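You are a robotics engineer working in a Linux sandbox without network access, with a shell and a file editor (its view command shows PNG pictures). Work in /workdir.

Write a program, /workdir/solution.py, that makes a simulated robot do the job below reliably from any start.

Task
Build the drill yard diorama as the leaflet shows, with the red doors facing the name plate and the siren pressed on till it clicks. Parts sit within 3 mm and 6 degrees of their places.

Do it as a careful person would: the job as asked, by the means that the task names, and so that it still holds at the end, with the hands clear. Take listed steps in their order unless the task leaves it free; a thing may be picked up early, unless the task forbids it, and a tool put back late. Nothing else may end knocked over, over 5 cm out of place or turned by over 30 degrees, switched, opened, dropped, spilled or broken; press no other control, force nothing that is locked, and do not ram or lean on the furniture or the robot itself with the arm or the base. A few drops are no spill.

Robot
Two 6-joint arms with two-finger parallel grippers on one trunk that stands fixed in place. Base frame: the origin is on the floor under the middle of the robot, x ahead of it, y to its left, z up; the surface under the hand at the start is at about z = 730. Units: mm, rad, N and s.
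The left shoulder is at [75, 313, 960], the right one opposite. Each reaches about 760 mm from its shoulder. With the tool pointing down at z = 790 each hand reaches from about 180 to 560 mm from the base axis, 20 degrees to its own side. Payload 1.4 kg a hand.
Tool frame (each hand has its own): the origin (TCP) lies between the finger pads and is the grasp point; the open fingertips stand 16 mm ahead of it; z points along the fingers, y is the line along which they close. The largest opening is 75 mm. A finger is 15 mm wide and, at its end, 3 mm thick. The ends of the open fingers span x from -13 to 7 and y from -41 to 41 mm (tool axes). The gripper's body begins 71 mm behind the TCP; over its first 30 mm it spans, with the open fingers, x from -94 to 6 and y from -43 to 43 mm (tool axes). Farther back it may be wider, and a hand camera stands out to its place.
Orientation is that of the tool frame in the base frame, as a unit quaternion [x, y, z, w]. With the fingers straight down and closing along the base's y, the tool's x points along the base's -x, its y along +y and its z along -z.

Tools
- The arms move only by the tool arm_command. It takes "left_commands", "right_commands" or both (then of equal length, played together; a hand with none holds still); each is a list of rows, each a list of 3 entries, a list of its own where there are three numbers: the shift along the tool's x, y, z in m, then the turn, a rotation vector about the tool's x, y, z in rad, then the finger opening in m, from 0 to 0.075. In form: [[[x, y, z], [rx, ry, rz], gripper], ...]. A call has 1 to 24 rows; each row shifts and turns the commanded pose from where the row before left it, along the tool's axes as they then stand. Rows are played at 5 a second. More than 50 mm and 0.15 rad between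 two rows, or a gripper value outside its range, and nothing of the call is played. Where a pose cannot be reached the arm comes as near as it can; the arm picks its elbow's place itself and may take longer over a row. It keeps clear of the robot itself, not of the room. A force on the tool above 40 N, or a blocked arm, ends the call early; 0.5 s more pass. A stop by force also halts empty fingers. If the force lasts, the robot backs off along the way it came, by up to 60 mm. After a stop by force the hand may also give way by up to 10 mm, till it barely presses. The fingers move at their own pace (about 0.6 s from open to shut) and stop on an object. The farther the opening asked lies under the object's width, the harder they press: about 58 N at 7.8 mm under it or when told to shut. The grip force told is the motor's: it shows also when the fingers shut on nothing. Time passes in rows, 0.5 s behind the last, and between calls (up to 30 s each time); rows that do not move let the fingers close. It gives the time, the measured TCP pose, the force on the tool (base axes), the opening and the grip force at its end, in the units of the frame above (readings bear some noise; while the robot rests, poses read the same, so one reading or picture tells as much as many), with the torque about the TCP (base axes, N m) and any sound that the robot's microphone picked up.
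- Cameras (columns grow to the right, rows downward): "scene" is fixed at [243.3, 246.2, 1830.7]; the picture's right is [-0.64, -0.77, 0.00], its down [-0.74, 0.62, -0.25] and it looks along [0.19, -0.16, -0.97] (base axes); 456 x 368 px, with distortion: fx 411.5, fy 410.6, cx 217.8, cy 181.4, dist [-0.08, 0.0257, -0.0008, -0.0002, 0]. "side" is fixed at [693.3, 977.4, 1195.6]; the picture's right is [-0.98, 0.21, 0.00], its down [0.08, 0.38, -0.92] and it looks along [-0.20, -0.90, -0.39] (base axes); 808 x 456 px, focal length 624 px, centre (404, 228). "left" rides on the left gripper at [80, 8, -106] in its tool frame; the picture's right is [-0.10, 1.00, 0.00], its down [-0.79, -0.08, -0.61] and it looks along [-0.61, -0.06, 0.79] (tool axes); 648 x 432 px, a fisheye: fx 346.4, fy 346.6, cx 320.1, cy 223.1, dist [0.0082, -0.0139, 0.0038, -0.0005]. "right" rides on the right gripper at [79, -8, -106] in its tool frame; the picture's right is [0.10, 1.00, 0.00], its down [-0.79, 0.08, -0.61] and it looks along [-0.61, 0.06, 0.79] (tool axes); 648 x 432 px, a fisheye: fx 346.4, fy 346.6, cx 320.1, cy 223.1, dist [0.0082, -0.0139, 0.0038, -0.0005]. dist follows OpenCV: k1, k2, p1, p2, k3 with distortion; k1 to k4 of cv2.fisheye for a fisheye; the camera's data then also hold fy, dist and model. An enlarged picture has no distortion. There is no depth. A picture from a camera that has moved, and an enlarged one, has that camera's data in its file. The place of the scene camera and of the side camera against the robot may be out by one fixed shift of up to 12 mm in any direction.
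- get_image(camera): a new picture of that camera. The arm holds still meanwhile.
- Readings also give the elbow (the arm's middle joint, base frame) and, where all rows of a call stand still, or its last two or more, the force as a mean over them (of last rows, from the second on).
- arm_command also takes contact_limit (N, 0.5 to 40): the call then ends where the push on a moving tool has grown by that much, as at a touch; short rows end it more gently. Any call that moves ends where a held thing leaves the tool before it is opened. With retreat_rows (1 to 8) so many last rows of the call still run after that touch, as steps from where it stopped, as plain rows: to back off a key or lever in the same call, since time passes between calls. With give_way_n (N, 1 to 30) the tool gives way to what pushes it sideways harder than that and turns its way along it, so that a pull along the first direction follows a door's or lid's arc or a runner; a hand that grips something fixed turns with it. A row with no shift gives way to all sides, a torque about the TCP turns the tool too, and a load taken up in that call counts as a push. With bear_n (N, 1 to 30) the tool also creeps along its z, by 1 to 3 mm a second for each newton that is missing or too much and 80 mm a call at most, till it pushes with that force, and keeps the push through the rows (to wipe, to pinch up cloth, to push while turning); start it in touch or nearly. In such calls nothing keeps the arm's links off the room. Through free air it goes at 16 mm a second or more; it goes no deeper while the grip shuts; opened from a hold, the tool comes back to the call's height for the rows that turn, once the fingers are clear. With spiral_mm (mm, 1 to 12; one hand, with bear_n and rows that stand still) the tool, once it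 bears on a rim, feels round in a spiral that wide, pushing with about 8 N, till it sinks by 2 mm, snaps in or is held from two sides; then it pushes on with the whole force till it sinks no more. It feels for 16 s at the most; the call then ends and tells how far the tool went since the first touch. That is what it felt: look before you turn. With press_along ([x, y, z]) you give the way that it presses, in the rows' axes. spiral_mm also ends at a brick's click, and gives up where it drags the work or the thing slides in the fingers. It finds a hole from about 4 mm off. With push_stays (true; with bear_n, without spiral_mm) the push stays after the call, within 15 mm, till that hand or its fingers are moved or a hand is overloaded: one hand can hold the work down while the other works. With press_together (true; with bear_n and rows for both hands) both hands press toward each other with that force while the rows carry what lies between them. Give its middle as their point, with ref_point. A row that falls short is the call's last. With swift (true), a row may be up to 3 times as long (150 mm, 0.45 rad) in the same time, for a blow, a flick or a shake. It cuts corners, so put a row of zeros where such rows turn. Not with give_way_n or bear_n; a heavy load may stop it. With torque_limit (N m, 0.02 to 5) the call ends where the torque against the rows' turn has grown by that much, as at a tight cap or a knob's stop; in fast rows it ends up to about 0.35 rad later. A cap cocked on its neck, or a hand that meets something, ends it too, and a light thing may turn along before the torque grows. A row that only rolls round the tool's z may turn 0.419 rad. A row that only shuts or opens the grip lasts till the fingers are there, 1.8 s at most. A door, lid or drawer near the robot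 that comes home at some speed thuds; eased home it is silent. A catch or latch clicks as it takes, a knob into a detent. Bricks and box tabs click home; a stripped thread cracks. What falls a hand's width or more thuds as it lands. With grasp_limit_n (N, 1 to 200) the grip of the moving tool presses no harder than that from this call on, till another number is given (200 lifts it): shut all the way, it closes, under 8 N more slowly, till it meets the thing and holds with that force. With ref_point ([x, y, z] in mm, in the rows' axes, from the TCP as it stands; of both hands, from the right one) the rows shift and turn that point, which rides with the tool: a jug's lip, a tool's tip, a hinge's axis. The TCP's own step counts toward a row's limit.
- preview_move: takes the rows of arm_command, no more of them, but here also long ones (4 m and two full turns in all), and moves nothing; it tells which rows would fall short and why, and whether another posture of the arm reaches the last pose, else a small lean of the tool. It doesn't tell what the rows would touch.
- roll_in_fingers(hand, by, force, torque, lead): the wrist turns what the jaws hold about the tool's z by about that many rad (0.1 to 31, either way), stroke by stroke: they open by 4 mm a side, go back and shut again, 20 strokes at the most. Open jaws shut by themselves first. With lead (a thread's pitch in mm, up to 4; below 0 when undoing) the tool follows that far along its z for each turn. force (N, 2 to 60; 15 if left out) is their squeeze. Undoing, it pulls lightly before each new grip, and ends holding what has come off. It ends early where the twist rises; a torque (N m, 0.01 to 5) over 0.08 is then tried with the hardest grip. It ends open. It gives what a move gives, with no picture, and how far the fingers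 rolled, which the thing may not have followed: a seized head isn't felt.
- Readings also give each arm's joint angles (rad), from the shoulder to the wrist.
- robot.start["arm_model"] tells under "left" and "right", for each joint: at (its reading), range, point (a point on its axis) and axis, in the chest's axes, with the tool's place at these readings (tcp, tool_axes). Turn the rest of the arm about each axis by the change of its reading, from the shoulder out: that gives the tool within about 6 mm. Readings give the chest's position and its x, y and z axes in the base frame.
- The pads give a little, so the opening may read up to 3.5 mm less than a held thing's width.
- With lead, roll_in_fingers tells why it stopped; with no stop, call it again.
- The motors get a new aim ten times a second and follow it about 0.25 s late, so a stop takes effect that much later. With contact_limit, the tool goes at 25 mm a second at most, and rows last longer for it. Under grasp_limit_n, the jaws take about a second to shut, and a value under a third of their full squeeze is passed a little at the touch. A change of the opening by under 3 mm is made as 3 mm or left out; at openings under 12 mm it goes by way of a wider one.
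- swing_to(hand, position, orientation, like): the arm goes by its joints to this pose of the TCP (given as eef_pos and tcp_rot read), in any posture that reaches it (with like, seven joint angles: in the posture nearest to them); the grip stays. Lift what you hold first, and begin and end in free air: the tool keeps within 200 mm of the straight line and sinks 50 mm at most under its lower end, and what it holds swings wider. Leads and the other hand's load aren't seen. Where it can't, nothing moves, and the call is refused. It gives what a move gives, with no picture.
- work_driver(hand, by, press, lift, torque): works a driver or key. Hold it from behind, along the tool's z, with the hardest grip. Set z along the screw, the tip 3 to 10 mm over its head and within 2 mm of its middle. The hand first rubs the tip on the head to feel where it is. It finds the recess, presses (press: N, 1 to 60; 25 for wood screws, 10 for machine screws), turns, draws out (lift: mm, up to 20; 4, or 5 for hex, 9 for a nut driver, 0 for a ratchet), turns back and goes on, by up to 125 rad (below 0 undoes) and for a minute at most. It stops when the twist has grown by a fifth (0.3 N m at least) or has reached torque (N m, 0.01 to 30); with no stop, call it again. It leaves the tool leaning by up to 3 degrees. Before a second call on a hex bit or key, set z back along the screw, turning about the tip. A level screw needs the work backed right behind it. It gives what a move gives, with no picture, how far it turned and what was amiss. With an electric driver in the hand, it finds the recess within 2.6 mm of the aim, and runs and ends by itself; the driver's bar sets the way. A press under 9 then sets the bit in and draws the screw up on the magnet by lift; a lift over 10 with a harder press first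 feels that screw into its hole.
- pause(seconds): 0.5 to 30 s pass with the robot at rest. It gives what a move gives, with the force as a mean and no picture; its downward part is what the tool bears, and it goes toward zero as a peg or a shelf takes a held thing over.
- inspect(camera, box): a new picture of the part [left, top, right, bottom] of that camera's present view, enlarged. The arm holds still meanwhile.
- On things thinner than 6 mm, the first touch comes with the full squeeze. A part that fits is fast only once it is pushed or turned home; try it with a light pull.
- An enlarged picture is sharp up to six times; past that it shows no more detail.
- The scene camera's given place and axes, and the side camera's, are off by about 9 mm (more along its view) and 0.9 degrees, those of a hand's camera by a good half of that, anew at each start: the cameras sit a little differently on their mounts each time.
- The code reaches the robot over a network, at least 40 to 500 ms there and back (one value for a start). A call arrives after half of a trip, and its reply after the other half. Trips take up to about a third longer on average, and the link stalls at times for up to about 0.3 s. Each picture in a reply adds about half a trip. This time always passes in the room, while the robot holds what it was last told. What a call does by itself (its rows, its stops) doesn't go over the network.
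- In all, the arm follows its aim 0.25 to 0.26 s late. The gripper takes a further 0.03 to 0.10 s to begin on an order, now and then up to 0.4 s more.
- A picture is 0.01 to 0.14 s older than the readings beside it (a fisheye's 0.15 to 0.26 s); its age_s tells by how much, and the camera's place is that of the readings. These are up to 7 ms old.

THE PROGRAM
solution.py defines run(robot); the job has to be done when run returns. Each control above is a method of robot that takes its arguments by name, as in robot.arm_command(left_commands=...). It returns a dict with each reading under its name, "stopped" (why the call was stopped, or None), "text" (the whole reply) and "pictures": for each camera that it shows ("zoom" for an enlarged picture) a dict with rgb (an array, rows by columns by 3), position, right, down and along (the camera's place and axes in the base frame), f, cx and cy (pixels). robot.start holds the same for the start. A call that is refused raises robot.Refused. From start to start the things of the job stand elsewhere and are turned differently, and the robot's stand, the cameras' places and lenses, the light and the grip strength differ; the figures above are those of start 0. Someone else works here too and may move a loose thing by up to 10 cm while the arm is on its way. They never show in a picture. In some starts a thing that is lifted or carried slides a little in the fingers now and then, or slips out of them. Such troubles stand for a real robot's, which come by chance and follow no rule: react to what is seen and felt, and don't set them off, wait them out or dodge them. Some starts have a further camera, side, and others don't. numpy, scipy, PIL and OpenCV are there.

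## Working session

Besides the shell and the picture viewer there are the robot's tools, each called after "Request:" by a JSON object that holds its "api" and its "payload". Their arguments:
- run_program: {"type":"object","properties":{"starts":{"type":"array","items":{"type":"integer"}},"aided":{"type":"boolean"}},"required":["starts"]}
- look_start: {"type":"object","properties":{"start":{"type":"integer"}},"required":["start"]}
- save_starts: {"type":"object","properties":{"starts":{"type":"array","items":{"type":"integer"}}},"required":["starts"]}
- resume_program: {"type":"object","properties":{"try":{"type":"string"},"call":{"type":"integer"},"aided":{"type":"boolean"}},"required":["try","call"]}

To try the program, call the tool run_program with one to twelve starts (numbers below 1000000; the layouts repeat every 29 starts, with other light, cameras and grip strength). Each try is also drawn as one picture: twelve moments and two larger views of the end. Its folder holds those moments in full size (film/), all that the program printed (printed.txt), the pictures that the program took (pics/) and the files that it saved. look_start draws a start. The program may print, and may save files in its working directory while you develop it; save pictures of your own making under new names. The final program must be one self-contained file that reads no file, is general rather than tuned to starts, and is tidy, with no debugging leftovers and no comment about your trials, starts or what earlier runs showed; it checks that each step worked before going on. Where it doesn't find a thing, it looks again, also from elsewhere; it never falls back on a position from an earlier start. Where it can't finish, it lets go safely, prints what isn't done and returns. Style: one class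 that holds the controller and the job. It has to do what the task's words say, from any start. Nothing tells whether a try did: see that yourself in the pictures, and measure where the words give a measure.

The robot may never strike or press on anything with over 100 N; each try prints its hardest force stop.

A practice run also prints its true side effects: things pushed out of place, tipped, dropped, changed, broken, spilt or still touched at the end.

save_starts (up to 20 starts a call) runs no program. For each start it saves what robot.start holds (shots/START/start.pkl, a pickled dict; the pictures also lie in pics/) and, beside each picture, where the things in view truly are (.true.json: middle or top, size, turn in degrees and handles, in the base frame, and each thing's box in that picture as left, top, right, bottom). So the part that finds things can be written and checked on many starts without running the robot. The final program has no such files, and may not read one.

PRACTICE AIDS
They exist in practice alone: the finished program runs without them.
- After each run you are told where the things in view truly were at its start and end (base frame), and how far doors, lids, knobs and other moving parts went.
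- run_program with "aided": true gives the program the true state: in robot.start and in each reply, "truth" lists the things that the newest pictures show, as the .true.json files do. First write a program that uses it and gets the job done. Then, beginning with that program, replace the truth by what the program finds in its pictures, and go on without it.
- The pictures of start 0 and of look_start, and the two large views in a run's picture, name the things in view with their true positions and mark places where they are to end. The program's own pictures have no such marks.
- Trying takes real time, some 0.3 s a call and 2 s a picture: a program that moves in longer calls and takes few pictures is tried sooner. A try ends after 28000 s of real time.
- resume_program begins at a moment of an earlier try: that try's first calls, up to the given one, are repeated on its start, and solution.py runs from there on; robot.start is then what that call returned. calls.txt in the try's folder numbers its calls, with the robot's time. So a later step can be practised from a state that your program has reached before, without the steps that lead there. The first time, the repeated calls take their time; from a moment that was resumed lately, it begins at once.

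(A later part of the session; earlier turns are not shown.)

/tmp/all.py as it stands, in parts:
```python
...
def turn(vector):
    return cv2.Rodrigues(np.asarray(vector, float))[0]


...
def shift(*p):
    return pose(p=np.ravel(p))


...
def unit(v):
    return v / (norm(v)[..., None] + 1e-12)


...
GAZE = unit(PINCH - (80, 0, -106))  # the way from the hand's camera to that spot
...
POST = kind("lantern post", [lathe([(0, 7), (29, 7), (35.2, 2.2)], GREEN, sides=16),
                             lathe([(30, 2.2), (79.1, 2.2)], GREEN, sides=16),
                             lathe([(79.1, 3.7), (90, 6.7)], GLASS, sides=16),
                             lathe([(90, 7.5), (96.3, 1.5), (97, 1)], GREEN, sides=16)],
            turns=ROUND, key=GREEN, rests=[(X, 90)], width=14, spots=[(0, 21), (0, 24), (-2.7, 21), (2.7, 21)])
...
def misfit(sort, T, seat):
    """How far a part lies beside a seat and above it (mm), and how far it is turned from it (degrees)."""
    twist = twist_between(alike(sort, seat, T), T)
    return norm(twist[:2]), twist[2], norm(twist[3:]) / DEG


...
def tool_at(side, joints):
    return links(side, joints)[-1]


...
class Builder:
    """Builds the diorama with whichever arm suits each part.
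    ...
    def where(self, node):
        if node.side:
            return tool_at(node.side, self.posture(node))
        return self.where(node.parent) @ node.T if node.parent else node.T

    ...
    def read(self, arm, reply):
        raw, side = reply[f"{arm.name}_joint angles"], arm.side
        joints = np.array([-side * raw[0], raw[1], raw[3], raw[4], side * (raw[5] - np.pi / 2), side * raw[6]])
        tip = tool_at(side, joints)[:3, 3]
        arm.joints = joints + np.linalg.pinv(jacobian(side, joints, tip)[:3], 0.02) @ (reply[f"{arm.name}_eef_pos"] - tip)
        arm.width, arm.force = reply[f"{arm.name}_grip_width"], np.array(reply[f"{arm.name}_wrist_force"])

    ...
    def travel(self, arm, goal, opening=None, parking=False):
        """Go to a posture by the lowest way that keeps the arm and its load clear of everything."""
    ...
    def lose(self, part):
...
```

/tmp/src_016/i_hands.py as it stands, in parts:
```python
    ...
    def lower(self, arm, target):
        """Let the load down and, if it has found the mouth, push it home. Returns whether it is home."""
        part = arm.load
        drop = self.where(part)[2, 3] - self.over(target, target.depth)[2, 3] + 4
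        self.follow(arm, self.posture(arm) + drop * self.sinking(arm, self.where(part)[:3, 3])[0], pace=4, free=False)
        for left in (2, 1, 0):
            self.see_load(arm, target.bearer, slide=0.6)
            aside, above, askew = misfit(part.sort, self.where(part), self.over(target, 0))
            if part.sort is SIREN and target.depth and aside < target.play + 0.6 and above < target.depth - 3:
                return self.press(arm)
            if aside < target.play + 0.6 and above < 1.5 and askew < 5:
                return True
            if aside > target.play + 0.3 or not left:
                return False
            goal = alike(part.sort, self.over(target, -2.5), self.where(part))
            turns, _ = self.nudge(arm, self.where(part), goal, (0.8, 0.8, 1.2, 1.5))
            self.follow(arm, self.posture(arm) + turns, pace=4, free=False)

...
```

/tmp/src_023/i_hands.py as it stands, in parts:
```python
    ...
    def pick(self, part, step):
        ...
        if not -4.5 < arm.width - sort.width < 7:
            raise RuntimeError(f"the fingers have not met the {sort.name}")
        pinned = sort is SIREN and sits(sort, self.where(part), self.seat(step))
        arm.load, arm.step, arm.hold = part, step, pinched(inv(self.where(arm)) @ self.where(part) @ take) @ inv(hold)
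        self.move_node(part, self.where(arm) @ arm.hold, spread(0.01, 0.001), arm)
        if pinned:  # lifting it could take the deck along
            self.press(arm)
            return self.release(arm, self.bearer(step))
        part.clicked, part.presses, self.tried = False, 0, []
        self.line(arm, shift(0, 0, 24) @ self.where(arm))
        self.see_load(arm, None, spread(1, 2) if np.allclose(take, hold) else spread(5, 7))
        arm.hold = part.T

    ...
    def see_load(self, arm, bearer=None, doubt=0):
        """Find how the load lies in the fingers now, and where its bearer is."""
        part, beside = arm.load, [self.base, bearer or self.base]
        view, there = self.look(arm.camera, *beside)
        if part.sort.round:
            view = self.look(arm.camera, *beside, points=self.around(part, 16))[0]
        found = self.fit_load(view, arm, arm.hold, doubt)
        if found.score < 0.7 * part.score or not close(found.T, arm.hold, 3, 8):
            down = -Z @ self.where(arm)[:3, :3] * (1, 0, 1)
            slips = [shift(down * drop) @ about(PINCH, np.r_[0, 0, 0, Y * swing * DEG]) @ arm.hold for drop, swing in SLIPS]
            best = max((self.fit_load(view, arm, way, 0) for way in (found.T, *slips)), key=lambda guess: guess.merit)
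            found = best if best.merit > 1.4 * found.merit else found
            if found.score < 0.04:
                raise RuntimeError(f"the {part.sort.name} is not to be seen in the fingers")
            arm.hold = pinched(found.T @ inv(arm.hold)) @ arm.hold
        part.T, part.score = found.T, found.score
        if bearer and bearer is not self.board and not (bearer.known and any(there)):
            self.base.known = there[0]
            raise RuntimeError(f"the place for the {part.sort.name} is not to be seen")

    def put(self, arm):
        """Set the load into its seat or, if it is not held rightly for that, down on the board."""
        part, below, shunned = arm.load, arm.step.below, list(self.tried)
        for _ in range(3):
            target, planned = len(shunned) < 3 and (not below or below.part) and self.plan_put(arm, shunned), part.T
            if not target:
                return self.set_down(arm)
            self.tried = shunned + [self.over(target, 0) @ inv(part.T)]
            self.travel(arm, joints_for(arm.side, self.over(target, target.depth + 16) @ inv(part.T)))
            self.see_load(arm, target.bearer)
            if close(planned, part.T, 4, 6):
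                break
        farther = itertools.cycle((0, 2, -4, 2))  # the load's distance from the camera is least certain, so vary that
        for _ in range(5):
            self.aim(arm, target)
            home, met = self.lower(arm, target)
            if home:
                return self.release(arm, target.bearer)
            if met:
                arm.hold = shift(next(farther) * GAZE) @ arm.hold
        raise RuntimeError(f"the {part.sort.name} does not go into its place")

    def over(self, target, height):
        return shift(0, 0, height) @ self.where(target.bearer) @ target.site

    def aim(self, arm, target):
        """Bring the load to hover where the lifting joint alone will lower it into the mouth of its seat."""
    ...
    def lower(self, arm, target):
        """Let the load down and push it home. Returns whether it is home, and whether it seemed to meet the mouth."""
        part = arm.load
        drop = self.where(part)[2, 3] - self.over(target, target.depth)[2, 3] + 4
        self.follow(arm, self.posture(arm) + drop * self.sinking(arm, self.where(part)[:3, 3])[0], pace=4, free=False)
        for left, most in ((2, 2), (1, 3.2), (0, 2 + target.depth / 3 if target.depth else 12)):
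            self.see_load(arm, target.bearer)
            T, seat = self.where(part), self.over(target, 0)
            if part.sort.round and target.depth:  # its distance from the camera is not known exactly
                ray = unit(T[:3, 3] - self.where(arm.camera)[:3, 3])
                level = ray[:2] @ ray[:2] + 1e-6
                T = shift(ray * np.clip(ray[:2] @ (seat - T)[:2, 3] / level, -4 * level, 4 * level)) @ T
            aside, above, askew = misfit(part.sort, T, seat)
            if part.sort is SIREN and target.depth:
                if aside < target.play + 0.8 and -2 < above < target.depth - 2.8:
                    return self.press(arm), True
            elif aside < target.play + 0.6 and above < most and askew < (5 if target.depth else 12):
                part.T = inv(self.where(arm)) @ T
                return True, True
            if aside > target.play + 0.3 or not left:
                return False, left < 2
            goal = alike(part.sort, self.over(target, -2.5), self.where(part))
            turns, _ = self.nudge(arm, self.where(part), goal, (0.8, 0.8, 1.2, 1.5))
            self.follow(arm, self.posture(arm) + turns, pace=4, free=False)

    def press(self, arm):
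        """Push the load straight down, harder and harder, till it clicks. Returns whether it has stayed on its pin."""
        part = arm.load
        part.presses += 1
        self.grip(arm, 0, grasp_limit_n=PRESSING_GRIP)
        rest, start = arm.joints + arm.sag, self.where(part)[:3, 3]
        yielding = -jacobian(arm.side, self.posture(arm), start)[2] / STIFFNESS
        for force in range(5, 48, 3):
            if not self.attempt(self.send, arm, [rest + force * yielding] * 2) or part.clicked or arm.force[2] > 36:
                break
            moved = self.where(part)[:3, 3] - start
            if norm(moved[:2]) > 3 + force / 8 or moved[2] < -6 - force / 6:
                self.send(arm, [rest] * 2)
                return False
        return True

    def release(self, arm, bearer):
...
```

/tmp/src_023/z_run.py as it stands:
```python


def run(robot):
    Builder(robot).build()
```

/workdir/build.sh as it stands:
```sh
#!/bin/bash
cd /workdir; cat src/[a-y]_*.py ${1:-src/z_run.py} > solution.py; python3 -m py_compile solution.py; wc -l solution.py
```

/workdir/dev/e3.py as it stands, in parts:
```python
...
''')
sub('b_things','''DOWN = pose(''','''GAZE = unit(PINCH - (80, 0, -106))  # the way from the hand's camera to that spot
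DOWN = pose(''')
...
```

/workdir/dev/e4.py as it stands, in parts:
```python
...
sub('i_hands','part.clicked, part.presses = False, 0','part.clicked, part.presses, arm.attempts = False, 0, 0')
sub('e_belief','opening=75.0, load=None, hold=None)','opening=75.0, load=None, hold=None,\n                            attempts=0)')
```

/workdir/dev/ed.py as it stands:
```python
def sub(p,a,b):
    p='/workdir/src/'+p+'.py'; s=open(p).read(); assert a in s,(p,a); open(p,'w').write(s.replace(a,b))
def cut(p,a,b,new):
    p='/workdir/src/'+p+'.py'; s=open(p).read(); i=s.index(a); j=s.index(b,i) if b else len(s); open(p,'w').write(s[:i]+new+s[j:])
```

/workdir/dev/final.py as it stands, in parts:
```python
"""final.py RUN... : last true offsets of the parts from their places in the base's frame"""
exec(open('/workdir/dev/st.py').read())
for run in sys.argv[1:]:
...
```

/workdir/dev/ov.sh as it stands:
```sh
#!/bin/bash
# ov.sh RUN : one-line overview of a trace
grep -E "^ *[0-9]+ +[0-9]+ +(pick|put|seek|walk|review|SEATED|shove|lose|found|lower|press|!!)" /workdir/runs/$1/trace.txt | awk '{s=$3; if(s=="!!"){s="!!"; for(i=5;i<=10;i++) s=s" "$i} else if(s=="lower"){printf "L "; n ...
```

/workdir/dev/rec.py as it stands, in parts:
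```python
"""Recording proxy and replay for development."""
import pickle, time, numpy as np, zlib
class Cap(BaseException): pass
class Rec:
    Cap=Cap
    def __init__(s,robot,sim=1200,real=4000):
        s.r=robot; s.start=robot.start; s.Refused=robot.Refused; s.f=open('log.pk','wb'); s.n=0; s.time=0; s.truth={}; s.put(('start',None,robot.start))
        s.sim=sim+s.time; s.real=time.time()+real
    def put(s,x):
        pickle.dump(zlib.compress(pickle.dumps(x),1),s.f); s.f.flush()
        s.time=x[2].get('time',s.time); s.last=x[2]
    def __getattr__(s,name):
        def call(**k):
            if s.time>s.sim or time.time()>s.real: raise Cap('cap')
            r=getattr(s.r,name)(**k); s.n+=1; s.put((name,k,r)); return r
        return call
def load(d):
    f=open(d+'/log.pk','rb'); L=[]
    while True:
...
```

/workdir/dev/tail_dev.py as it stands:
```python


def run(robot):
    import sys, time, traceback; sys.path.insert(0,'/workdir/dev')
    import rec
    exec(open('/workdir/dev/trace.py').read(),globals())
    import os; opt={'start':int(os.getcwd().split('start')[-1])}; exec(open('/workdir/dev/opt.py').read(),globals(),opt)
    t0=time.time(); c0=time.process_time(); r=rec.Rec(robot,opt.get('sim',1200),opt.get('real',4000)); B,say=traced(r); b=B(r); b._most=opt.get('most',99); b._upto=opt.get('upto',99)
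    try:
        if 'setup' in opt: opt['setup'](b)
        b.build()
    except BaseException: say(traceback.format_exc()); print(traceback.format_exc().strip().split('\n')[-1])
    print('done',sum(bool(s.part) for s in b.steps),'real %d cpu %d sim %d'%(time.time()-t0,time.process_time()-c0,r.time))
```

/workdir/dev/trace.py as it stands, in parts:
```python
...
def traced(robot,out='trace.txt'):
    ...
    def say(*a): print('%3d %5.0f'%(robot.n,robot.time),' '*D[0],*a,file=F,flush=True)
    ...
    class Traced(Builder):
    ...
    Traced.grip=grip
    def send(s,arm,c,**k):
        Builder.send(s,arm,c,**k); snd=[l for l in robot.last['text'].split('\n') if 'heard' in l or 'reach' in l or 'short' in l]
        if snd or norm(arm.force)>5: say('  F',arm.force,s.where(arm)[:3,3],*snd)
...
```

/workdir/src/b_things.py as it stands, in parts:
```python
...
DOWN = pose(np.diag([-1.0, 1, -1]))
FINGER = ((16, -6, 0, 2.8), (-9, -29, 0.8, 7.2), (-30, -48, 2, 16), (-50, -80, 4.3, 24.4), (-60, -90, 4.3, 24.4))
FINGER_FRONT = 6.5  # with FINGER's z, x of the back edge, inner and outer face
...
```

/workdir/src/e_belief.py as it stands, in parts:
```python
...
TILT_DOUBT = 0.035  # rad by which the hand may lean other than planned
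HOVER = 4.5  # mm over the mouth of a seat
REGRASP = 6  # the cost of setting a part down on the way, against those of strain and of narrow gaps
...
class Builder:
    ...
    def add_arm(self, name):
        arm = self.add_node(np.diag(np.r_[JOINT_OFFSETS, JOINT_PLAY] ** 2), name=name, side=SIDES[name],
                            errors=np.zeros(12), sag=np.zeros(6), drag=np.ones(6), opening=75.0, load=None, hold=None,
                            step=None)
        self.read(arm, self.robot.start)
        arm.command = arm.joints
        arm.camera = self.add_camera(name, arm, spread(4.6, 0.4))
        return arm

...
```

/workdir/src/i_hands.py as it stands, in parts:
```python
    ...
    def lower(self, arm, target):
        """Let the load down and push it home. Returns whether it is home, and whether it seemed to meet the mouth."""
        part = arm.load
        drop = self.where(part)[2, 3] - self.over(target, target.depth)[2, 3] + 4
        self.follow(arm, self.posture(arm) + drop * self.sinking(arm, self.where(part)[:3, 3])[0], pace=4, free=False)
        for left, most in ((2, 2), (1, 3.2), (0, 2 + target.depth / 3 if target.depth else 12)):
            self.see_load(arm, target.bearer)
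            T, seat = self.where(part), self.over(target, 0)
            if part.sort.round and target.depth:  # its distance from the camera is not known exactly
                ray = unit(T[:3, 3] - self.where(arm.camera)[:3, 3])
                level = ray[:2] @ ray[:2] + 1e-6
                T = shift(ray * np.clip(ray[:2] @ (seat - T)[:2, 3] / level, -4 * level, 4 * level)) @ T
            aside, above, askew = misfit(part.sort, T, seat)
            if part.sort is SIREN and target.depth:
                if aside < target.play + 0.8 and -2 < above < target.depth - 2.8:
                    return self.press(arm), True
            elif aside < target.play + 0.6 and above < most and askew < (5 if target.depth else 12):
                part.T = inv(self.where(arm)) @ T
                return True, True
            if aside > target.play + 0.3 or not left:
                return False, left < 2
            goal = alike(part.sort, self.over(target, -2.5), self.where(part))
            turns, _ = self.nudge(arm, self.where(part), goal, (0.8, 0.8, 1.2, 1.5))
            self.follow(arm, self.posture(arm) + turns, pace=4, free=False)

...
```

```bash
cd /workdir; cat > /tmp/e.py <<'E'
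import sys; sys.path.insert(0,'/workdir/dev')
from ed import *
sub('b_things',"(-50, -80, 4.3, 24.4), (-60, -90, 4.3, 24.4))","(-50, -80, 4.3, 24.4), (-74, -100, 4.3, 24.4))")
sub('e_belief',"HOVER = 4.5 ","SEARCH = 1.4 * np.array([(0, 0), (1, 0), (-1, 0), (0, 1), (0, -1)])  # mm by which a blocked load is tried aside\nHOVER = 4.5 ")
sub('e_belief',"""load=None, hold=None,
                            step=None)""","""load=None, hold=None,
                            step=None, bias=None, misses=0)""")
sub('i_hands',"""        part.clicked, part.presses, self.tried = False, 0, []
""","""        part.clicked, part.presses, arm.bias, arm.misses, self.tried = False, 0, np.zeros(3), 0, []
""")
sub('i_hands',"part.T, part.score = found.T, found.score","part.T, part.score = shift(arm.bias) @ found.T, found.score")
cut('i_hands',"        farther = itertools.cycle","        raise RuntimeError(f\"the {part.sort.name} does not go","""        for _ in range(5):
            self.aim(arm, target)
            if self.lower(arm, target):
                return self.release(arm, target.bearer)
""")
sub('i_hands',"Returns whether it is home, and whether it seemed to meet the mouth.","Returns whether it is home.")
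sub('i_hands',"return self.press(arm), True","return self.press(arm)")
sub('i_hands',"""                return True, True
            if aside > target.play + 0.3 or not left:
                return False, left < 2
""","""                return True
            if aside > target.play + 0.3 or not left:
                if left < 2:
                    self.second_guess(arm, target)
                return False
""")
sub('i_hands',"    def press(self, arm):",'''    def second_guess(self, arm, target):
        """A load that was well aimed and has come down on the rim is not quite where it seems to be.

        The height of a round one tells its distance from the camera. If that was not it, try each side in turn.
        """
        down = -self.where(arm)[2, :3]
        high = self.where(arm.load)[2, 3] - self.over(target, target.depth + 0.5)[2, 3]
        if arm.load.sort.round and abs(high) < 5:
            arm.bias += GAZE * np.clip(0.7 * high / max(GAZE @ down, 0.3), -3, 3)
        last, now = SEARCH[np.array([max(arm.misses - 1, 0), arm.misses]) % len(SEARCH)]
        arm.bias += (now - last) @ [unit(np.cross(Y, down)), Y]
        arm.misses += 1

    def press(self, arm):''')
E
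cat dev/ed.py; python3 /tmp/e.py; grep -n "FINGER" src/*.py | cut -c1-170; sed -n '/def put/,/def over/p' src/i_hands.py
```

```text
def sub(p,a,b):
    p='/workdir/src/'+p+'.py'; s=open(p).read(); assert a in s,(p,a); open(p,'w').write(s.replace(a,b))
def cut(p,a,b,new):
    p='/workdir/src/'+p+'.py'; s=open(p).read(); i=s.index(a); j=s.index(b,i) if b else len(s); open(p,'w').write(s[:i]+new+s[j:])
src/b_things.py:10:FINGER = ((16, -6, 0, 2.8), (-9, -29, 0.8, 7.2), (-30, -48, 2, 16), (-50, -80, 4.3, 24.4), (-74, -100, 4.3, 24.4))
src/b_things.py:11:FINGER_FRONT = 6.5  # with FINGER's z, x of the back edge, inner and outer face
src/b_things.py:63:                     for x in (back, FINGER_FRONT) for y in faces], CARBON)
src/b_things.py:64:              for side in (-1, 1) for pair in zip(FINGER, FINGER[1:])]
src/b_things.py:65:    form = shape(pieces + [box((-90, FINGER_FRONT), (-43, 43), (-90, -55), CARBON)])
src/b_things.py:68:        values[(level.max(1) > -50) & ((level[:, 0] != level[:, 1]) | (level[:, 0] == FINGER[0][0]))]
src/d_arm.py:72:    levels = np.array(FINGER)[::-1]
src/d_arm.py:78:        balls += [(x, side * y, z, 0) for x in np.linspace(FINGER_FRONT, back, 2 + int(-back / 22))
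    def put(self, arm):
        """Set the load into its seat or, if it is not held rightly for that, down on the board."""
        part, below, shunned = arm.load, arm.step.below, list(self.tried)
        for _ in range(3):
            target, planned = len(shunned) < 3 and (not below or below.part) and self.plan_put(arm, shunned), part.T
            if not target:
                return self.set_down(arm)
            self.tried = shunned + [self.over(target, 0) @ inv(part.T)]
            self.travel(arm, joints_for(arm.side, self.over(target, target.depth + 16) @ inv(part.T)))
            self.see_load(arm, target.bearer)
            if close(planned, part.T, 4, 6):
                break
        for _ in range(5):
            self.aim(arm, target)
            if self.lower(arm, target):
                return self.release(arm, target.bearer)
        raise RuntimeError(f"the {part.sort.name} does not go into its place")

    def over(self, target, height):
```

```bash
cd /workdir; cat > /tmp/e.py <<'E'
import sys; sys.path.insert(0,'/workdir/dev')
from ed import *
sub('i_hands',"""            aside, above, askew = misfit(part.sort, T, seat)
""","""            aside, above, askew = misfit(part.sort, T, seat)
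            aside -= 2 * (part.sort is POST and above < target.depth / 2)  # it can only be so low inside its socket
""")
s=open('/workdir/dev/trace.py').read()
s=s.replace("""    def send(s,arm,c,**k):
        Builder.send(s,arm,c,**k);""","""    def travel(s,arm,*a,**k):
        s._carry=arm.load is not None and not k.get('parking')
        try: return Builder.travel(s,arm,*a,**k)
        finally: s._carry=False
    Traced.travel=travel; _rng=np.random.default_rng()
    def send(s,arm,c,**k):
        p=arm.load; hz=getattr(s,'_drop',{}).get(p and p.sort.name,0)
        if getattr(s,'_carry',0) and p and hz and getattr(p,'drops',0)<getattr(s,'_each',1) and len(c)>4 and _rng.random()<hz:
            row=int(_rng.integers(0,min(len(c)-2,20))); p.drops=getattr(p,'drops',0)+1
            robot.open_from=(row,min(75,arm.width+5)); Builder.send(s,arm,c[:row+3]); robot.open_from=None
            say('TEST DROP',p.sort.name,'row',row,'of',len(c),'at',tool_at(arm.side,c[max(row-1,0)])[:3,3]); s._carry=False
            Builder.send(s,arm,[arm.command]*2); s.lose(p); s._bad=getattr(s,'_bad',0)-1; raise RuntimeError('test: the held thing left the tool in row %d'%row)
        Builder.send(s,arm,c,**k);""")
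open('/workdir/dev/trace.py','w').write(s)
s=open('/workdir/dev/rec.py').read()
s=s.replace("            r=getattr(s.r,name)","""            o=s.__dict__.get('open_from')
            if o and name=='arm_command':
                for rows in k.values():
                    for row in rows[o[0]:]: row[2]=o[1]/1000
            r=getattr(s.r,name)""")
open('/workdir/dev/rec.py','w').write(s)
E
python3 /tmp/e.py; cat > dev/opt.py <<'E'
sim=1700; real=7000; most=12; upto=99
def setup(b):
    b._drop={'water butt':.4,'pump house':.8,'roof':1,'ground storey':.5,'window storey':.4,'roof deck':.7,'siren':.6,'lantern post':.25}; b._each=1
E
./build.sh dev/tail_dev.py
```

```text
2007 solution.py
```

Request:
{"api": "run_program", "payload": {"starts": [140,141,142,143,144,145], "aided": true}}

```text
start 140: the program ran to its end; ended at 952 s after 582 calls; force stops 0; side effects: none; picture: runs/025_start140/film.png
truly, at the start (base frame, mm): tower ground storey middle [289.0, 97.0, 768.0], turned -63.0 degrees; tower window storey middle [552.0, 274.0, 768.0], turned -70.0 degrees; tower window storey middle [493.0, 451.0, 765.0], turned 30.0 degrees; tower roof deck middle [288.0, 279.0, 754.0], turned 178.0 degrees; model pump house middle [544.0, -100.0, 767.0], turned -84.0 degrees; pump house roof middle [297.0, -131.0, 752.0], turned 12.0 degrees; model water butt middle [311.0, -218.0, 758.0], turned -176.0 degrees; model lantern post middle [442.0, -267.0, 787.0], turned -90.0 degrees; model lantern post middle [502.0, -267.0, 787.0], turned -90.0 degrees; model siren middle [286.0, -28.0, 748.0], turned -55.0 degrees; diorama base middle [412.0, 53.0, 750.0], turned -90.0 degrees; diorama project board middle [412.0, 53.0, 739.0], turned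 -90.0 degrees; diorama leaflet middle [741.0, 10.0, 863.0], turned -89.0 degrees
truly, at the end (base frame, mm): tower ground storey middle [436.0, 125.0, 782.0], turned -90.0 degrees; tower window storey middle [436.0, 124.0, 832.0], turned -90.0 degrees; tower window storey middle [437.0, 124.0, 882.0], turned -90.0 degrees; tower roof deck middle [437.0, 124.0, 918.0], turned 0.0 degrees; model pump house middle [438.0, 25.0, 781.0], turned -90.0 degrees; pump house roof middle [439.0, 25.0, 814.0], turned 90.0 degrees; model water butt middle [446.0, -51.0, 772.0], turned 126.0 degrees; model lantern post middle [367.0, 161.0, 792.0], turned -167.0 degrees; model lantern post middle [366.0, -55.0, 792.0], turned 163.0 degrees; model siren middle [437.0, 124.0, 936.0], turned -151.0 degrees; diorama base middle [412.0, 53.0, 750.0], turned -90.0 degrees
Setback: test: the held thing left the tool in row 4
Setback: the roof does not go into its place
Setback: the roof does not go into its place
Setback: test: the held thing left the tool in row 16
Setback: test: the held thing left the tool in row 15
The diorama is built.
done 10 real 3747 cpu 167 sim 951

start 141: the program ran to its end; ended at 1506 s after 794 calls; force stops 0; side effects: none; picture: runs/025_start141/film.png
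truly, at the start (base frame, mm): tower ground storey middle [333.0, 312.0, 768.0], turned 25.0 degrees; tower window storey middle [634.0, 278.0, 766.0], turned -125.0 degrees; tower window storey middle [473.0, 303.0, 768.0], turned 151.0 degrees; tower roof deck middle [355.0, 471.0, 754.0], turned 63.0 degrees; model pump house middle [440.0, -296.0, 764.0], turned -158.0 degrees; pump house roof middle [464.0, -95.0, 752.0], turned 84.0 degrees; model water butt middle [399.0, -160.0, 758.0], turned 85.0 degrees; model lantern post middle [492.0, -217.0, 787.0], turned -90.0 degrees; model lantern post middle [552.0, -217.0, 787.0], turned -90.0 degrees; model siren middle [349.0, -103.0, 748.0], turned 115.0 degrees; diorama base middle [462.0, 103.0, 750.0], turned -90.0 degrees; diorama project board middle [462.0, 103.0, 739.0], turned -90.0 degrees
truly, at the end (base frame, mm): tower ground storey middle [486.0, 175.0, 782.0], turned -90.0 degrees; tower window storey middle [654.0, 130.0, 759.0], turned 87.0 degrees; tower window storey middle [486.0, 176.0, 832.0], turned 90.0 degrees; tower roof deck middle [355.0, 471.0, 754.0], turned 63.0 degrees; model pump house middle [428.0, 57.0, 781.0], turned -83.0 degrees; pump house roof middle [503.0, 75.0, 771.0], turned 91.0 degrees; model water butt middle [496.0, -1.0, 772.0], turned 154.0 degrees; model lantern post middle [492.0, -217.0, 787.0], turned -90.0 degrees; model lantern post middle [552.0, -217.0, 787.0], turned -90.0 degrees; model siren middle [349.0, -103.0, 748.0], turned 115.0 degrees; diorama base middle [462.0, 103.0, 750.0], turned -90.0 degrees; diorama project board middle [462.0, 103.0, 739.0], turned -90.0 degrees
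Setback: test: the held thing left the tool in row 13
Setback: test: the held thing left the tool in row 16
Setback: the right arm does not reach that far
Setback: the fingers do not get round the roof
Setback: test: the held thing left the tool in row 1
Setback: test: the held thing left the tool in row 6
Setback: the ground storey is not where it was
Setback: test: the held thing left the tool in row 9
Setback: the fingers do not get round the window storey
Setback: test: the held thing left the tool in row 4
Setback: the right arm is held back
Setback: the right arm is held back
Setback: the window storey does not go into its place
Setback: the roof is not where it was
Setback: the roof is nowhere to be seen
Setback: the roof is nowhere to be seen
Setback: the roof is nowhere to be seen
Setback: the roof is nowhere to be seen
Setback: the roof is nowhere to be seen
rec.Cap: setbacks
done 3 real 4559 cpu 290 sim 1506

start 142: the program ran to its end; ended at 429 s after 305 calls; force stops 0; side effects: none; picture: runs/025_start142/film.png
truly, at the start (base frame, mm): tower ground storey middle [289.0, 288.0, 766.0], turned -93.0 degrees; tower window storey middle [541.0, 506.0, 765.0], turned -150.0 degrees; tower window storey middle [580.0, 103.0, 768.0], turned 18.0 degrees; tower roof deck middle [386.0, 447.0, 754.0], turned 76.0 degrees; model pump house middle [630.0, -166.0, 766.0], turned -113.0 degrees; pump house roof middle [459.0, -134.0, 752.0], turned 151.0 degrees; model water butt middle [308.0, -200.0, 758.0], turned 179.0 degrees; model lantern post middle [492.0, -217.0, 787.0], turned -90.0 degrees; model lantern post middle [552.0, -217.0, 787.0], turned -90.0 degrees; model siren middle [310.0, -64.0, 748.0], turned 34.0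 degrees; diorama base middle [462.0, 103.0, 750.0], turned -90.0 degrees; diorama project board middle [462.0, 103.0, 739.0], turned -90.0 degrees
truly, at the end (base frame, mm): tower ground storey middle [469.0, 175.0, 786.0], turned -92.0 degrees; tower window storey middle [541.0, 506.0, 765.0], turned -150.0 degrees; tower window storey middle [575.0, 107.0, 768.0], turned 0.0 degrees; tower roof deck middle [386.0, 447.0, 754.0], turned 76.0 degrees; model pump house middle [488.0, 75.0, 781.0], turned -90.0 degrees; pump house roof middle [487.0, 75.0, 814.0], turned 90.0 degrees; model water butt middle [496.0, -1.0, 772.0], turned -31.0 degrees; model lantern post middle [492.0, -217.0, 787.0], turned -90.0 degrees; model lantern post middle [552.0, -217.0, 787.0], turned -90.0 degrees; model siren middle [310.0, -64.0, 748.0], turned 34.0 degrees; diorama base middle [462.0, 103.0, 750.0], turned -90.0 degrees; diorama project board middle [462.0, 103.0, 739.0], turned -90.0 degrees; diorama leaflet middle [783.0, 180.0, 863.0], turned -92.0 degrees
Setback: the base is not to be seen
Setback: test: the held thing left the tool in row 0
Setback: the pump house is not where it was
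Setback: the right arm was stopped: stopped in row 5 (right hand): the held thing left the tool; the commanded pose is now the measured one
Setback: the pump house does not go into its place
Setback: the fingers do not get round the roof
Setback: test: the held thing left the tool in row 1
Setback: the fingers do not get round the roof
Setback: the fingers do not get round the roof
Setback: the fingers do not get round the roof
Setback: the fingers do not get round the roof
Setback: the fingers do not get round the roof
Setback: the fingers do not get round the window storey
Setback: the left arm does not reach that far
Setback: the storey is not where it was
rec.Cap: setbacks
done 4 real 1192 cpu 61 sim 428

start 143: the program ran to its end; ended at 593 s after 381 calls; force stops 0; side effects: none; picture: runs/025_start143/film.png
truly, at the start (base frame, mm): tower ground storey middle [385.0, 306.0, 768.0], turned -18.0 degrees; tower window storey middle [528.0, 325.0, 768.0], turned 130.0 degrees; tower window storey middle [440.0, 439.0, 768.0], turned 4.0 degrees; tower roof deck middle [295.0, 388.0, 754.0], turned 149.0 degrees; model pump house middle [566.0, -297.0, 764.0], turned 73.0 degrees; pump house roof middle [261.0, -139.0, 752.0], turned -147.0 degrees; model water butt middle [355.0, -156.0, 758.0], turned -70.0 degrees; model lantern post middle [442.0, -217.0, 787.0], turned -90.0 degrees; model lantern post middle [502.0, -217.0, 787.0], turned -90.0 degrees; model siren middle [343.0, -53.0, 748.0], turned 68.0 degrees; diorama base middle [412.0, 103.0, 750.0], turned -90.0 degrees; diorama project board middle [412.0, 103.0, 739.0], turned -90.0 degrees
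truly, at the end (base frame, mm): tower ground storey middle [436.0, 175.0, 782.0], turned -90.0 degrees; tower window storey middle [435.0, 175.0, 882.0], turned 90.0 degrees; tower window storey middle [436.0, 175.0, 832.0], turned -180.0 degrees; tower roof deck middle [435.0, 175.0, 918.0], turned -180.0 degrees; model pump house middle [438.0, 75.0, 781.0], turned -90.0 degrees; pump house roof middle [438.0, 75.0, 814.0], turned -90.0 degrees; model water butt middle [446.0, -1.0, 772.0], turned -130.0 degrees; model lantern post middle [366.0, 211.0, 792.0], turned -31.0 degrees; model lantern post middle [366.0, -5.0, 792.0], turned -61.0 degrees; model siren middle [435.0, 175.0, 936.0], turned 156.0 degrees; diorama base middle [412.0, 103.0, 750.0], turned -90.0 degrees
Setback: test: the held thing left the tool in row 14
Setback: test: the held thing left the tool in row 4
Setback: test: the held thing left the tool in row 10
Setback: test: the held thing left the tool in row 4
Setback: test: the held thing left the tool in row 7
The diorama is built.
done 10 real 1954 cpu 80 sim 593

start 144: the program ran to its end; ended at 386 s after 235 calls; force stops 0; side effects: none; picture: runs/025_start144/film.png
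truly, at the start (base frame, mm): tower ground storey middle [412.0, 303.0, 768.0], turned -90.0 degrees; tower window storey middle [636.0, 338.0, 765.0], turned 177.0 degrees; tower window storey middle [621.0, 181.0, 768.0], turned -126.0 degrees; tower roof deck middle [319.0, 332.0, 754.0], turned -140.0 degrees; model pump house middle [644.0, -36.0, 763.0], turned -85.0 degrees; pump house roof middle [298.0, 12.0, 752.0], turned 106.0 degrees; model water butt middle [382.0, -215.0, 758.0], turned -168.0 degrees; model lantern post middle [492.0, -217.0, 787.0], turned -90.0 degrees; model lantern post middle [552.0, -217.0, 787.0], turned -90.0 degrees; model siren middle [314.0, -111.0, 748.0], turned 69.0 degrees; diorama base middle [462.0, 103.0, 750.0], turned -90.0 degrees; diorama project board middle [462.0, 103.0, 739.0], turned -90.0 degrees
truly, at the end (base frame, mm): tower ground storey middle [412.0, 303.0, 768.0], turned -90.0 degrees; tower window storey middle [636.0, 338.0, 765.0], turned 178.0 degrees; tower window storey middle [621.0, 181.0, 768.0], turned -126.0 degrees; tower roof deck middle [319.0, 332.0, 754.0], turned -140.0 degrees; model pump house middle [208.0, 81.0, 756.0], turned -38.0 degrees; pump house roof middle [297.0, 12.0, 752.0], turned 106.0 degrees; model water butt middle [499.0, -4.0, 775.0], turned 70.0 degrees; model lantern post middle [492.0, -217.0, 787.0], turned -90.0 degrees; model lantern post middle [552.0, -217.0, 787.0], turned -90.0 degrees; model siren middle [314.0, -111.0, 748.0], turned 69.0 degrees
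Setback: the pump house does not go into its place
Setback: the pump house does not go into its place
Setback: test: the held thing left the tool in row 6
Setback: no hand can take the pump house to its place
Setback: no hand can take the pump house to its place
Setback: no hand can take the pump house to its place
Setback: no hand can take the pump house to its place
Setback: no hand can take the pump house to its place
Setback: no hand can take the pump house to its place
Setback: no hand can take the pump house to its place
Not in place: pump house, roof, ground storey, window storey, window storey, roof deck, siren, lantern post, lantern post.
done 1 real 1206 cpu 114 sim 385

start 145: the program ran to its end; ended at 942 s after 626 calls; force stops 0; side effects: none; picture: runs/025_start145/film.png
truly, at the start (base frame, mm): tower ground storey middle [377.0, 228.0, 768.0], turned -3.0 degrees; tower window storey middle [572.0, 283.0, 768.0], turned 165.0 degrees; tower window storey middle [685.0, 309.0, 766.0], turned -157.0 degrees; tower roof deck middle [451.0, 475.0, 754.0], turned -131.0 degrees; model pump house middle [680.0, 145.0, 766.0], turned -108.0 degrees; pump house roof middle [350.0, -110.0, 752.0], turned -128.0 degrees; model water butt middle [407.0, -292.0, 749.0], turned -163.0 degrees; model lantern post middle [542.0, -217.0, 787.0], turned -90.0 degrees; model lantern post middle [602.0, -217.0, 787.0], turned -90.0 degrees; model siren middle [393.0, 14.0, 748.0], turned -132.0 degrees; diorama base middle [512.0, 103.0, 750.0], turned -90.0 degrees; diorama project board middle [512.0, 103.0, 739.0], turned -90.0 degrees
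truly, at the end (base frame, mm): tower ground storey middle [536.0, 175.0, 782.0], turned -90.0 degrees; tower window storey middle [536.0, 175.0, 882.0], turned -180.0 degrees; tower window storey middle [536.0, 175.0, 832.0], turned 90.0 degrees; tower roof deck middle [536.0, 175.0, 918.0], turned -180.0 degrees; model pump house middle [538.0, 75.0, 781.0], turned -90.0 degrees; pump house roof middle [538.0, 74.0, 814.0], turned -90.0 degrees; model water butt middle [546.0, -1.0, 772.0], turned -76.0 degrees; model lantern post middle [466.0, 211.0, 792.0], turned -88.0 degrees; model lantern post middle [304.0, -7.0, 737.0], turned 76.0 degrees; model siren middle [536.0, 175.0, 936.0], turned -158.0 degrees
Setback: test: the held thing left the tool in row 9
Setback: the water butt does not go into its place
Setback: the water butt does not go into its place
Setback: test: the held thing left the tool in row 4
Setback: the storey is not where it was
Setback: test: the held thing left the tool in row 9
Setback: the lantern post is not where it was
Setback: the lantern post is not where it was
Setback: the lantern post is not where it was
Setback: no hand can take the lantern post to its place
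Setback: no hand can take the lantern post to its place
Setback: no hand can take the lantern post to its place
Setback: no hand can take the lantern post to its place
Setback: no hand can take the lantern post to its place
Setback: no hand can take the lantern post to its place
Not in place: lantern post.
done 9 real 3400 cpu 151 sim 942
```

```bash
cd /workdir; for s in 140 141 142 144 145; do dev/ov.sh 025_start$s | cut -c1-1500; echo; done; grep -h "TEST DROP\| found " runs/025_start14[0-5]/trace.txt | grep -A1 TEST | grep -v "^--" | cut -c1-130
```

```text
0:seek_base  12:found ('water 27:pick water put36 L OK@87 | 56:pick pump put64 L OK@121 | 76:pick roof put87 89:lose roof 89:!! the held thing left the tool 91:seek roof 94:found ('roof', 94:pick roof 94:shove roof 102:pick roof put110 L L L L L 186:!! roof does not go into its put187 L L L L L 249:!! roof does not go into its put250 L L L L 313:pick roof put322 L OK@533 | 337:pick ground put345 L OK@566 | 361:pick window put369 L OK@599 | 383:pick window put393 L OK@640 | 407:pick roof put416 418:lose roof 418:!! the held thing left the tool 420:seek roof 431:found ('roof 431:pick roof put439 L OK@718 | 455:pick siren put465 467:lose siren 467:!! the held thing left the tool 469:seek siren 471:found ('siren', 471:pick siren put488 L 497:press left OK@824 | 507:pick lantern put517 L OK@877 | 538:pick lantern put549 L OK@931 | 572:review  OK@944 | OK@944 | OK@944 | OK@944 | OK@944 | 

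0:seek_base  11:found ('water 25:pick water put35 37:lose water 37:!! the held thing left the tool 39:seek water 41:found ('water 41:pick water put53 L OK@119 | 74:pick pump put81 83:lose pump 83:!! the held thing left the tool 84:!! right arm does not reach that 84:seek pump 88:found ('pump 88:walk_round pump 91:pick pump put99 L OK@197 | 117:pick roof 126:!! fingers do not get round the 127:pick roof put137 139:lose roof 139:!! the held thing left the tool 141:seek roof 143:found ('roof', 143:pick roof put154 L OK@289 | 168:pick ground put175 177:lose ground 177:!! the held thing left the tool 179:seek storey 181:found ('storey', 181:walk_round storey 183:walk_round storey 185:lose storey 185:found ('ground 185:!! ground storey is not where it 186:pick ground put194 L OK@355 | 206:pick window put214 216:lose window 216:!! the held thing left the tool 218:seek storey 220:found ('storey', 220:pick window 227:!! fingers do not get round the 228:pick window put238 240:lose window 240:!! the held thing left the tool 242:seek storey 244:found ('window 244:pick window 244:shove window 252:pick window 252:shove window 260:pick window 260:shove window 263:!! right arm is held back')  266:pick window 266:shove window 268:!! right arm is held back')  270:pick window 270:shove window 273:pick window put282 L L L L L 337:!! window storey does not go into put338 L L L L L 383:review  386:lose roof 386:seek roof 415:found ('roof', 415:review  417:lose roof 417:seek roof 446:found ('roof',

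0:seek_base  12:!! base is not to be seen') 12:seek_base  22:found ('water 36:pick water put46 L OK@91 | 70:pick pump put77 79:lose pump 79:!! the held thing left the tool 81:seek pump 83:found ('pump 83:walk_round pump 85:pick pump 87:lose pump 87:found ('pump 87:!! pump house is not where it 88:walk_round pump 90:pick pump put100 101:lose pump 101:!! right arm was stopped: stopped in 103:seek pump 105:found ('pump 105:pick pump put115 L L L L L 165:!! pump house does not go into put166 L OK@231 | 180:pick roof 185:!! fingers do not get round the 186:pick roof put202 204:lose roof 204:!! the held thing left the tool 206:seek roof 209:found ('roof', 209:pick roof 217:!! fingers do not get round the 218:pick roof 225:!! fingers do not get round the 226:pick roof 230:!! fingers do not get round the 231:pick roof 235:!! fingers do not get round the 236:pick roof 243:!! fingers do not get round the 244:pick roof put254 L OK@380 | 266:walk_round storey 268:pick ground put279 L OK@418 | 297:pick window 302:!! fingers do not get round the 303:!! left arm does not reach that 303:pick window 305:lose window 305:!! storey is not where it was') 

0:seek_base  12:found ('water 25:pick water put35 L OK@81 | 58:pick pump put69 L L L L L 117:!! pump house does not go into put118 L L L L L 174:!! pump house does not go into put175 177:lose pump 177:!! the held thing left the tool 179:seek pump 191:found ('pump 191:pick pump 191:shove pump 198:pick pump 198:shove pump 205:pick pump 205:shove pump 212:pick pump 212:shove pump 219:pick pump 219:shove pump 226:pick pump 226:shove pump 226:!! hand can take the pump house 228:pick pump 228:shove pump 228:!! hand can take the pump house 229:pick pump 229:shove pump 229:!! hand can take the pump house 230:pick pump 230:shove pump 230:!! hand can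 take the pump house 231:pick pump 231:shove pump 231:!! hand can take the pump house 232:pick pump 232:shove pump 232:!! hand can take the pump house 233:pick pump 233:shove pump 233:!! hand can take the pump house 

0:seek_base  12:found ('water 26:pick water put36 38:lose water 38:!! the held thing left the tool 40:seek water 44:found ('water 44:pick water put54 L L L L L 123:!! water butt does not go into put124 L L L L L 224:!! water butt does not go into put225 L 252:pick water put262 L OK@348 | 282:pick pump 282:shove pump 289:pick pump put299 L OK@404 | 313:pick roof put323 325:lose roof 325:!! the held thing left the tool 327:seek roof 338:found ('roof', 338:pick roof put348 L OK@483 | 362:pick ground put370 L OK@515 | 382:pick window 384:lose window 384:found ('storey', 384:!! storey is not where it was') 385:pick window 387:lose storey 387:found ('window put395 L OK@565 | 413:pick window put422 L OK@598 | 434:pick roof put442 L OK@632 | 456:pick siren put467 L L 500:press left OK@709 | 515:pick lantern put525 L OK@760 | 548:pick lantern put559 561:lose lantern 561:!! the held thing left the tool 563:seek lantern 565:found ('lantern 565:pick lantern 565:shove lantern 573:lose lantern 573:lose lantern 573:!! lantern post is not where it 574:seek lantern 586:found ('lantern 586:pick lantern 589:shove lantern 596:lose lantern 596:found ('lantern 596:!! lantern post is not where it 597:pick lantern 597:shove lantern 604:lose lantern 604:found ('lantern 604:!! lantern post is not where it 605:pick lantern 605:shove lantern 612:pick lantern 612:shove lantern 619:pick lantern 619:shove lantern 619:!! hand can take the lantern post 620:pick lantern 620:shove lantern 620:!! hand can take 

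 88   146   TEST DROP roof row 4 of 15 at [330.7 -97.9 840.2]
 94   162   found ('roof', [328, -117, 753], 0.98)
417   662   TEST DROP roof deck row 16 of 20 at [409.1 161.  953.3]
431   678    found ('roof deck', [321, 252, 748], 1.0)
466   741   TEST DROP siren row 15 of 22 at [363.3  75.1 993. ]
471   749   found ('siren', [366, 73, 759], -0.65)
 36    68   TEST DROP water butt row 13 of 16 at [486.6   6.3 827.3]
 41    76   found ('water butt', [423, -4, 767], 0.05)
 82   139   TEST DROP pump house row 16 of 19 at [483.   86.5 847. ]
 88   157   found ('pump house', [446, 84, 780], 0.99)
138   236   TEST DROP roof row 1 of 11 at [470.6 -95.5 831.5]
143   247   found ('roof', [448, -101, 750], 1.0)
176   305   TEST DROP ground storey row 6 of 22 at [366.2 292.3 871.2]
181   316   found ('storey', [351, 306, 764], 1.0)
215   373   TEST DROP window storey row 9 of 27 at [460.8 264.6 886.3]
220   384   found ('storey', [434, 241, 773], 0.94)
239   418   TEST DROP window storey row 4 of 40 at [639.3 273.1 945. ]
244   430   found ('window storey', [643, 100, 756], -1.0)
 78   106   TEST DROP pump house row 0 of 18 at [ 656.2 -152.   872.9]
 83   115   found ('pump house', [648, -188, 761], 0.99)
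203   287   TEST DROP roof row 1 of 15 at [ 434.  -111.3  806.5]
209   302   found ('roof', [456, -144, 748], 1.0)
 65   106   TEST DROP pump house row 14 of 33 at [ 488.5 -185.2  945. ]
 70   117   found ('pump house', [466, -150, 760], 1.0)
105   175   TEST DROP roof row 4 of 15 at [326.7 -79.3 796.1]
110   186   found ('roof', [304, -93, 743], 1.0)
144   235   TEST DROP ground storey row 10 of 16 at [441.5 222.6 871.4]
149   245   found ('storey', [427, 264, 765], 0.95)
179   292   TEST DROP window storey row 4 of 24 at [517.1 315.9 899.8]
184   304   found ('storey', [554, 333, 760], 1.0)
241   389   TEST DROP roof deck row 7 of 25 at [297.5 373.5 971. ]
246   399   found ('roof deck', [289, 391, 748], 0.99)
176   232   TEST DROP pump house row 6 of 22 at [460.5  22.5 930.2]
191   251    found ('pump house', [267, 161, 758], 0.11)
 37    70   TEST DROP water butt row 9 of 14 at [536.  -84.2 820.1]
 44    88   found ('water butt', [515, -48, 750], -0.01)
324   425   TEST DROP roof row 4 of 13 at [375.7 -98.8 870.5]
338   443    found ('roof', [392, -107, 749], 1.0)
560   784   TEST DROP lantern post row 9 of 12 at [480.5 -13.3 848.3]
565   791   found ('lantern post', [437, 43, 746], -0.21)
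```

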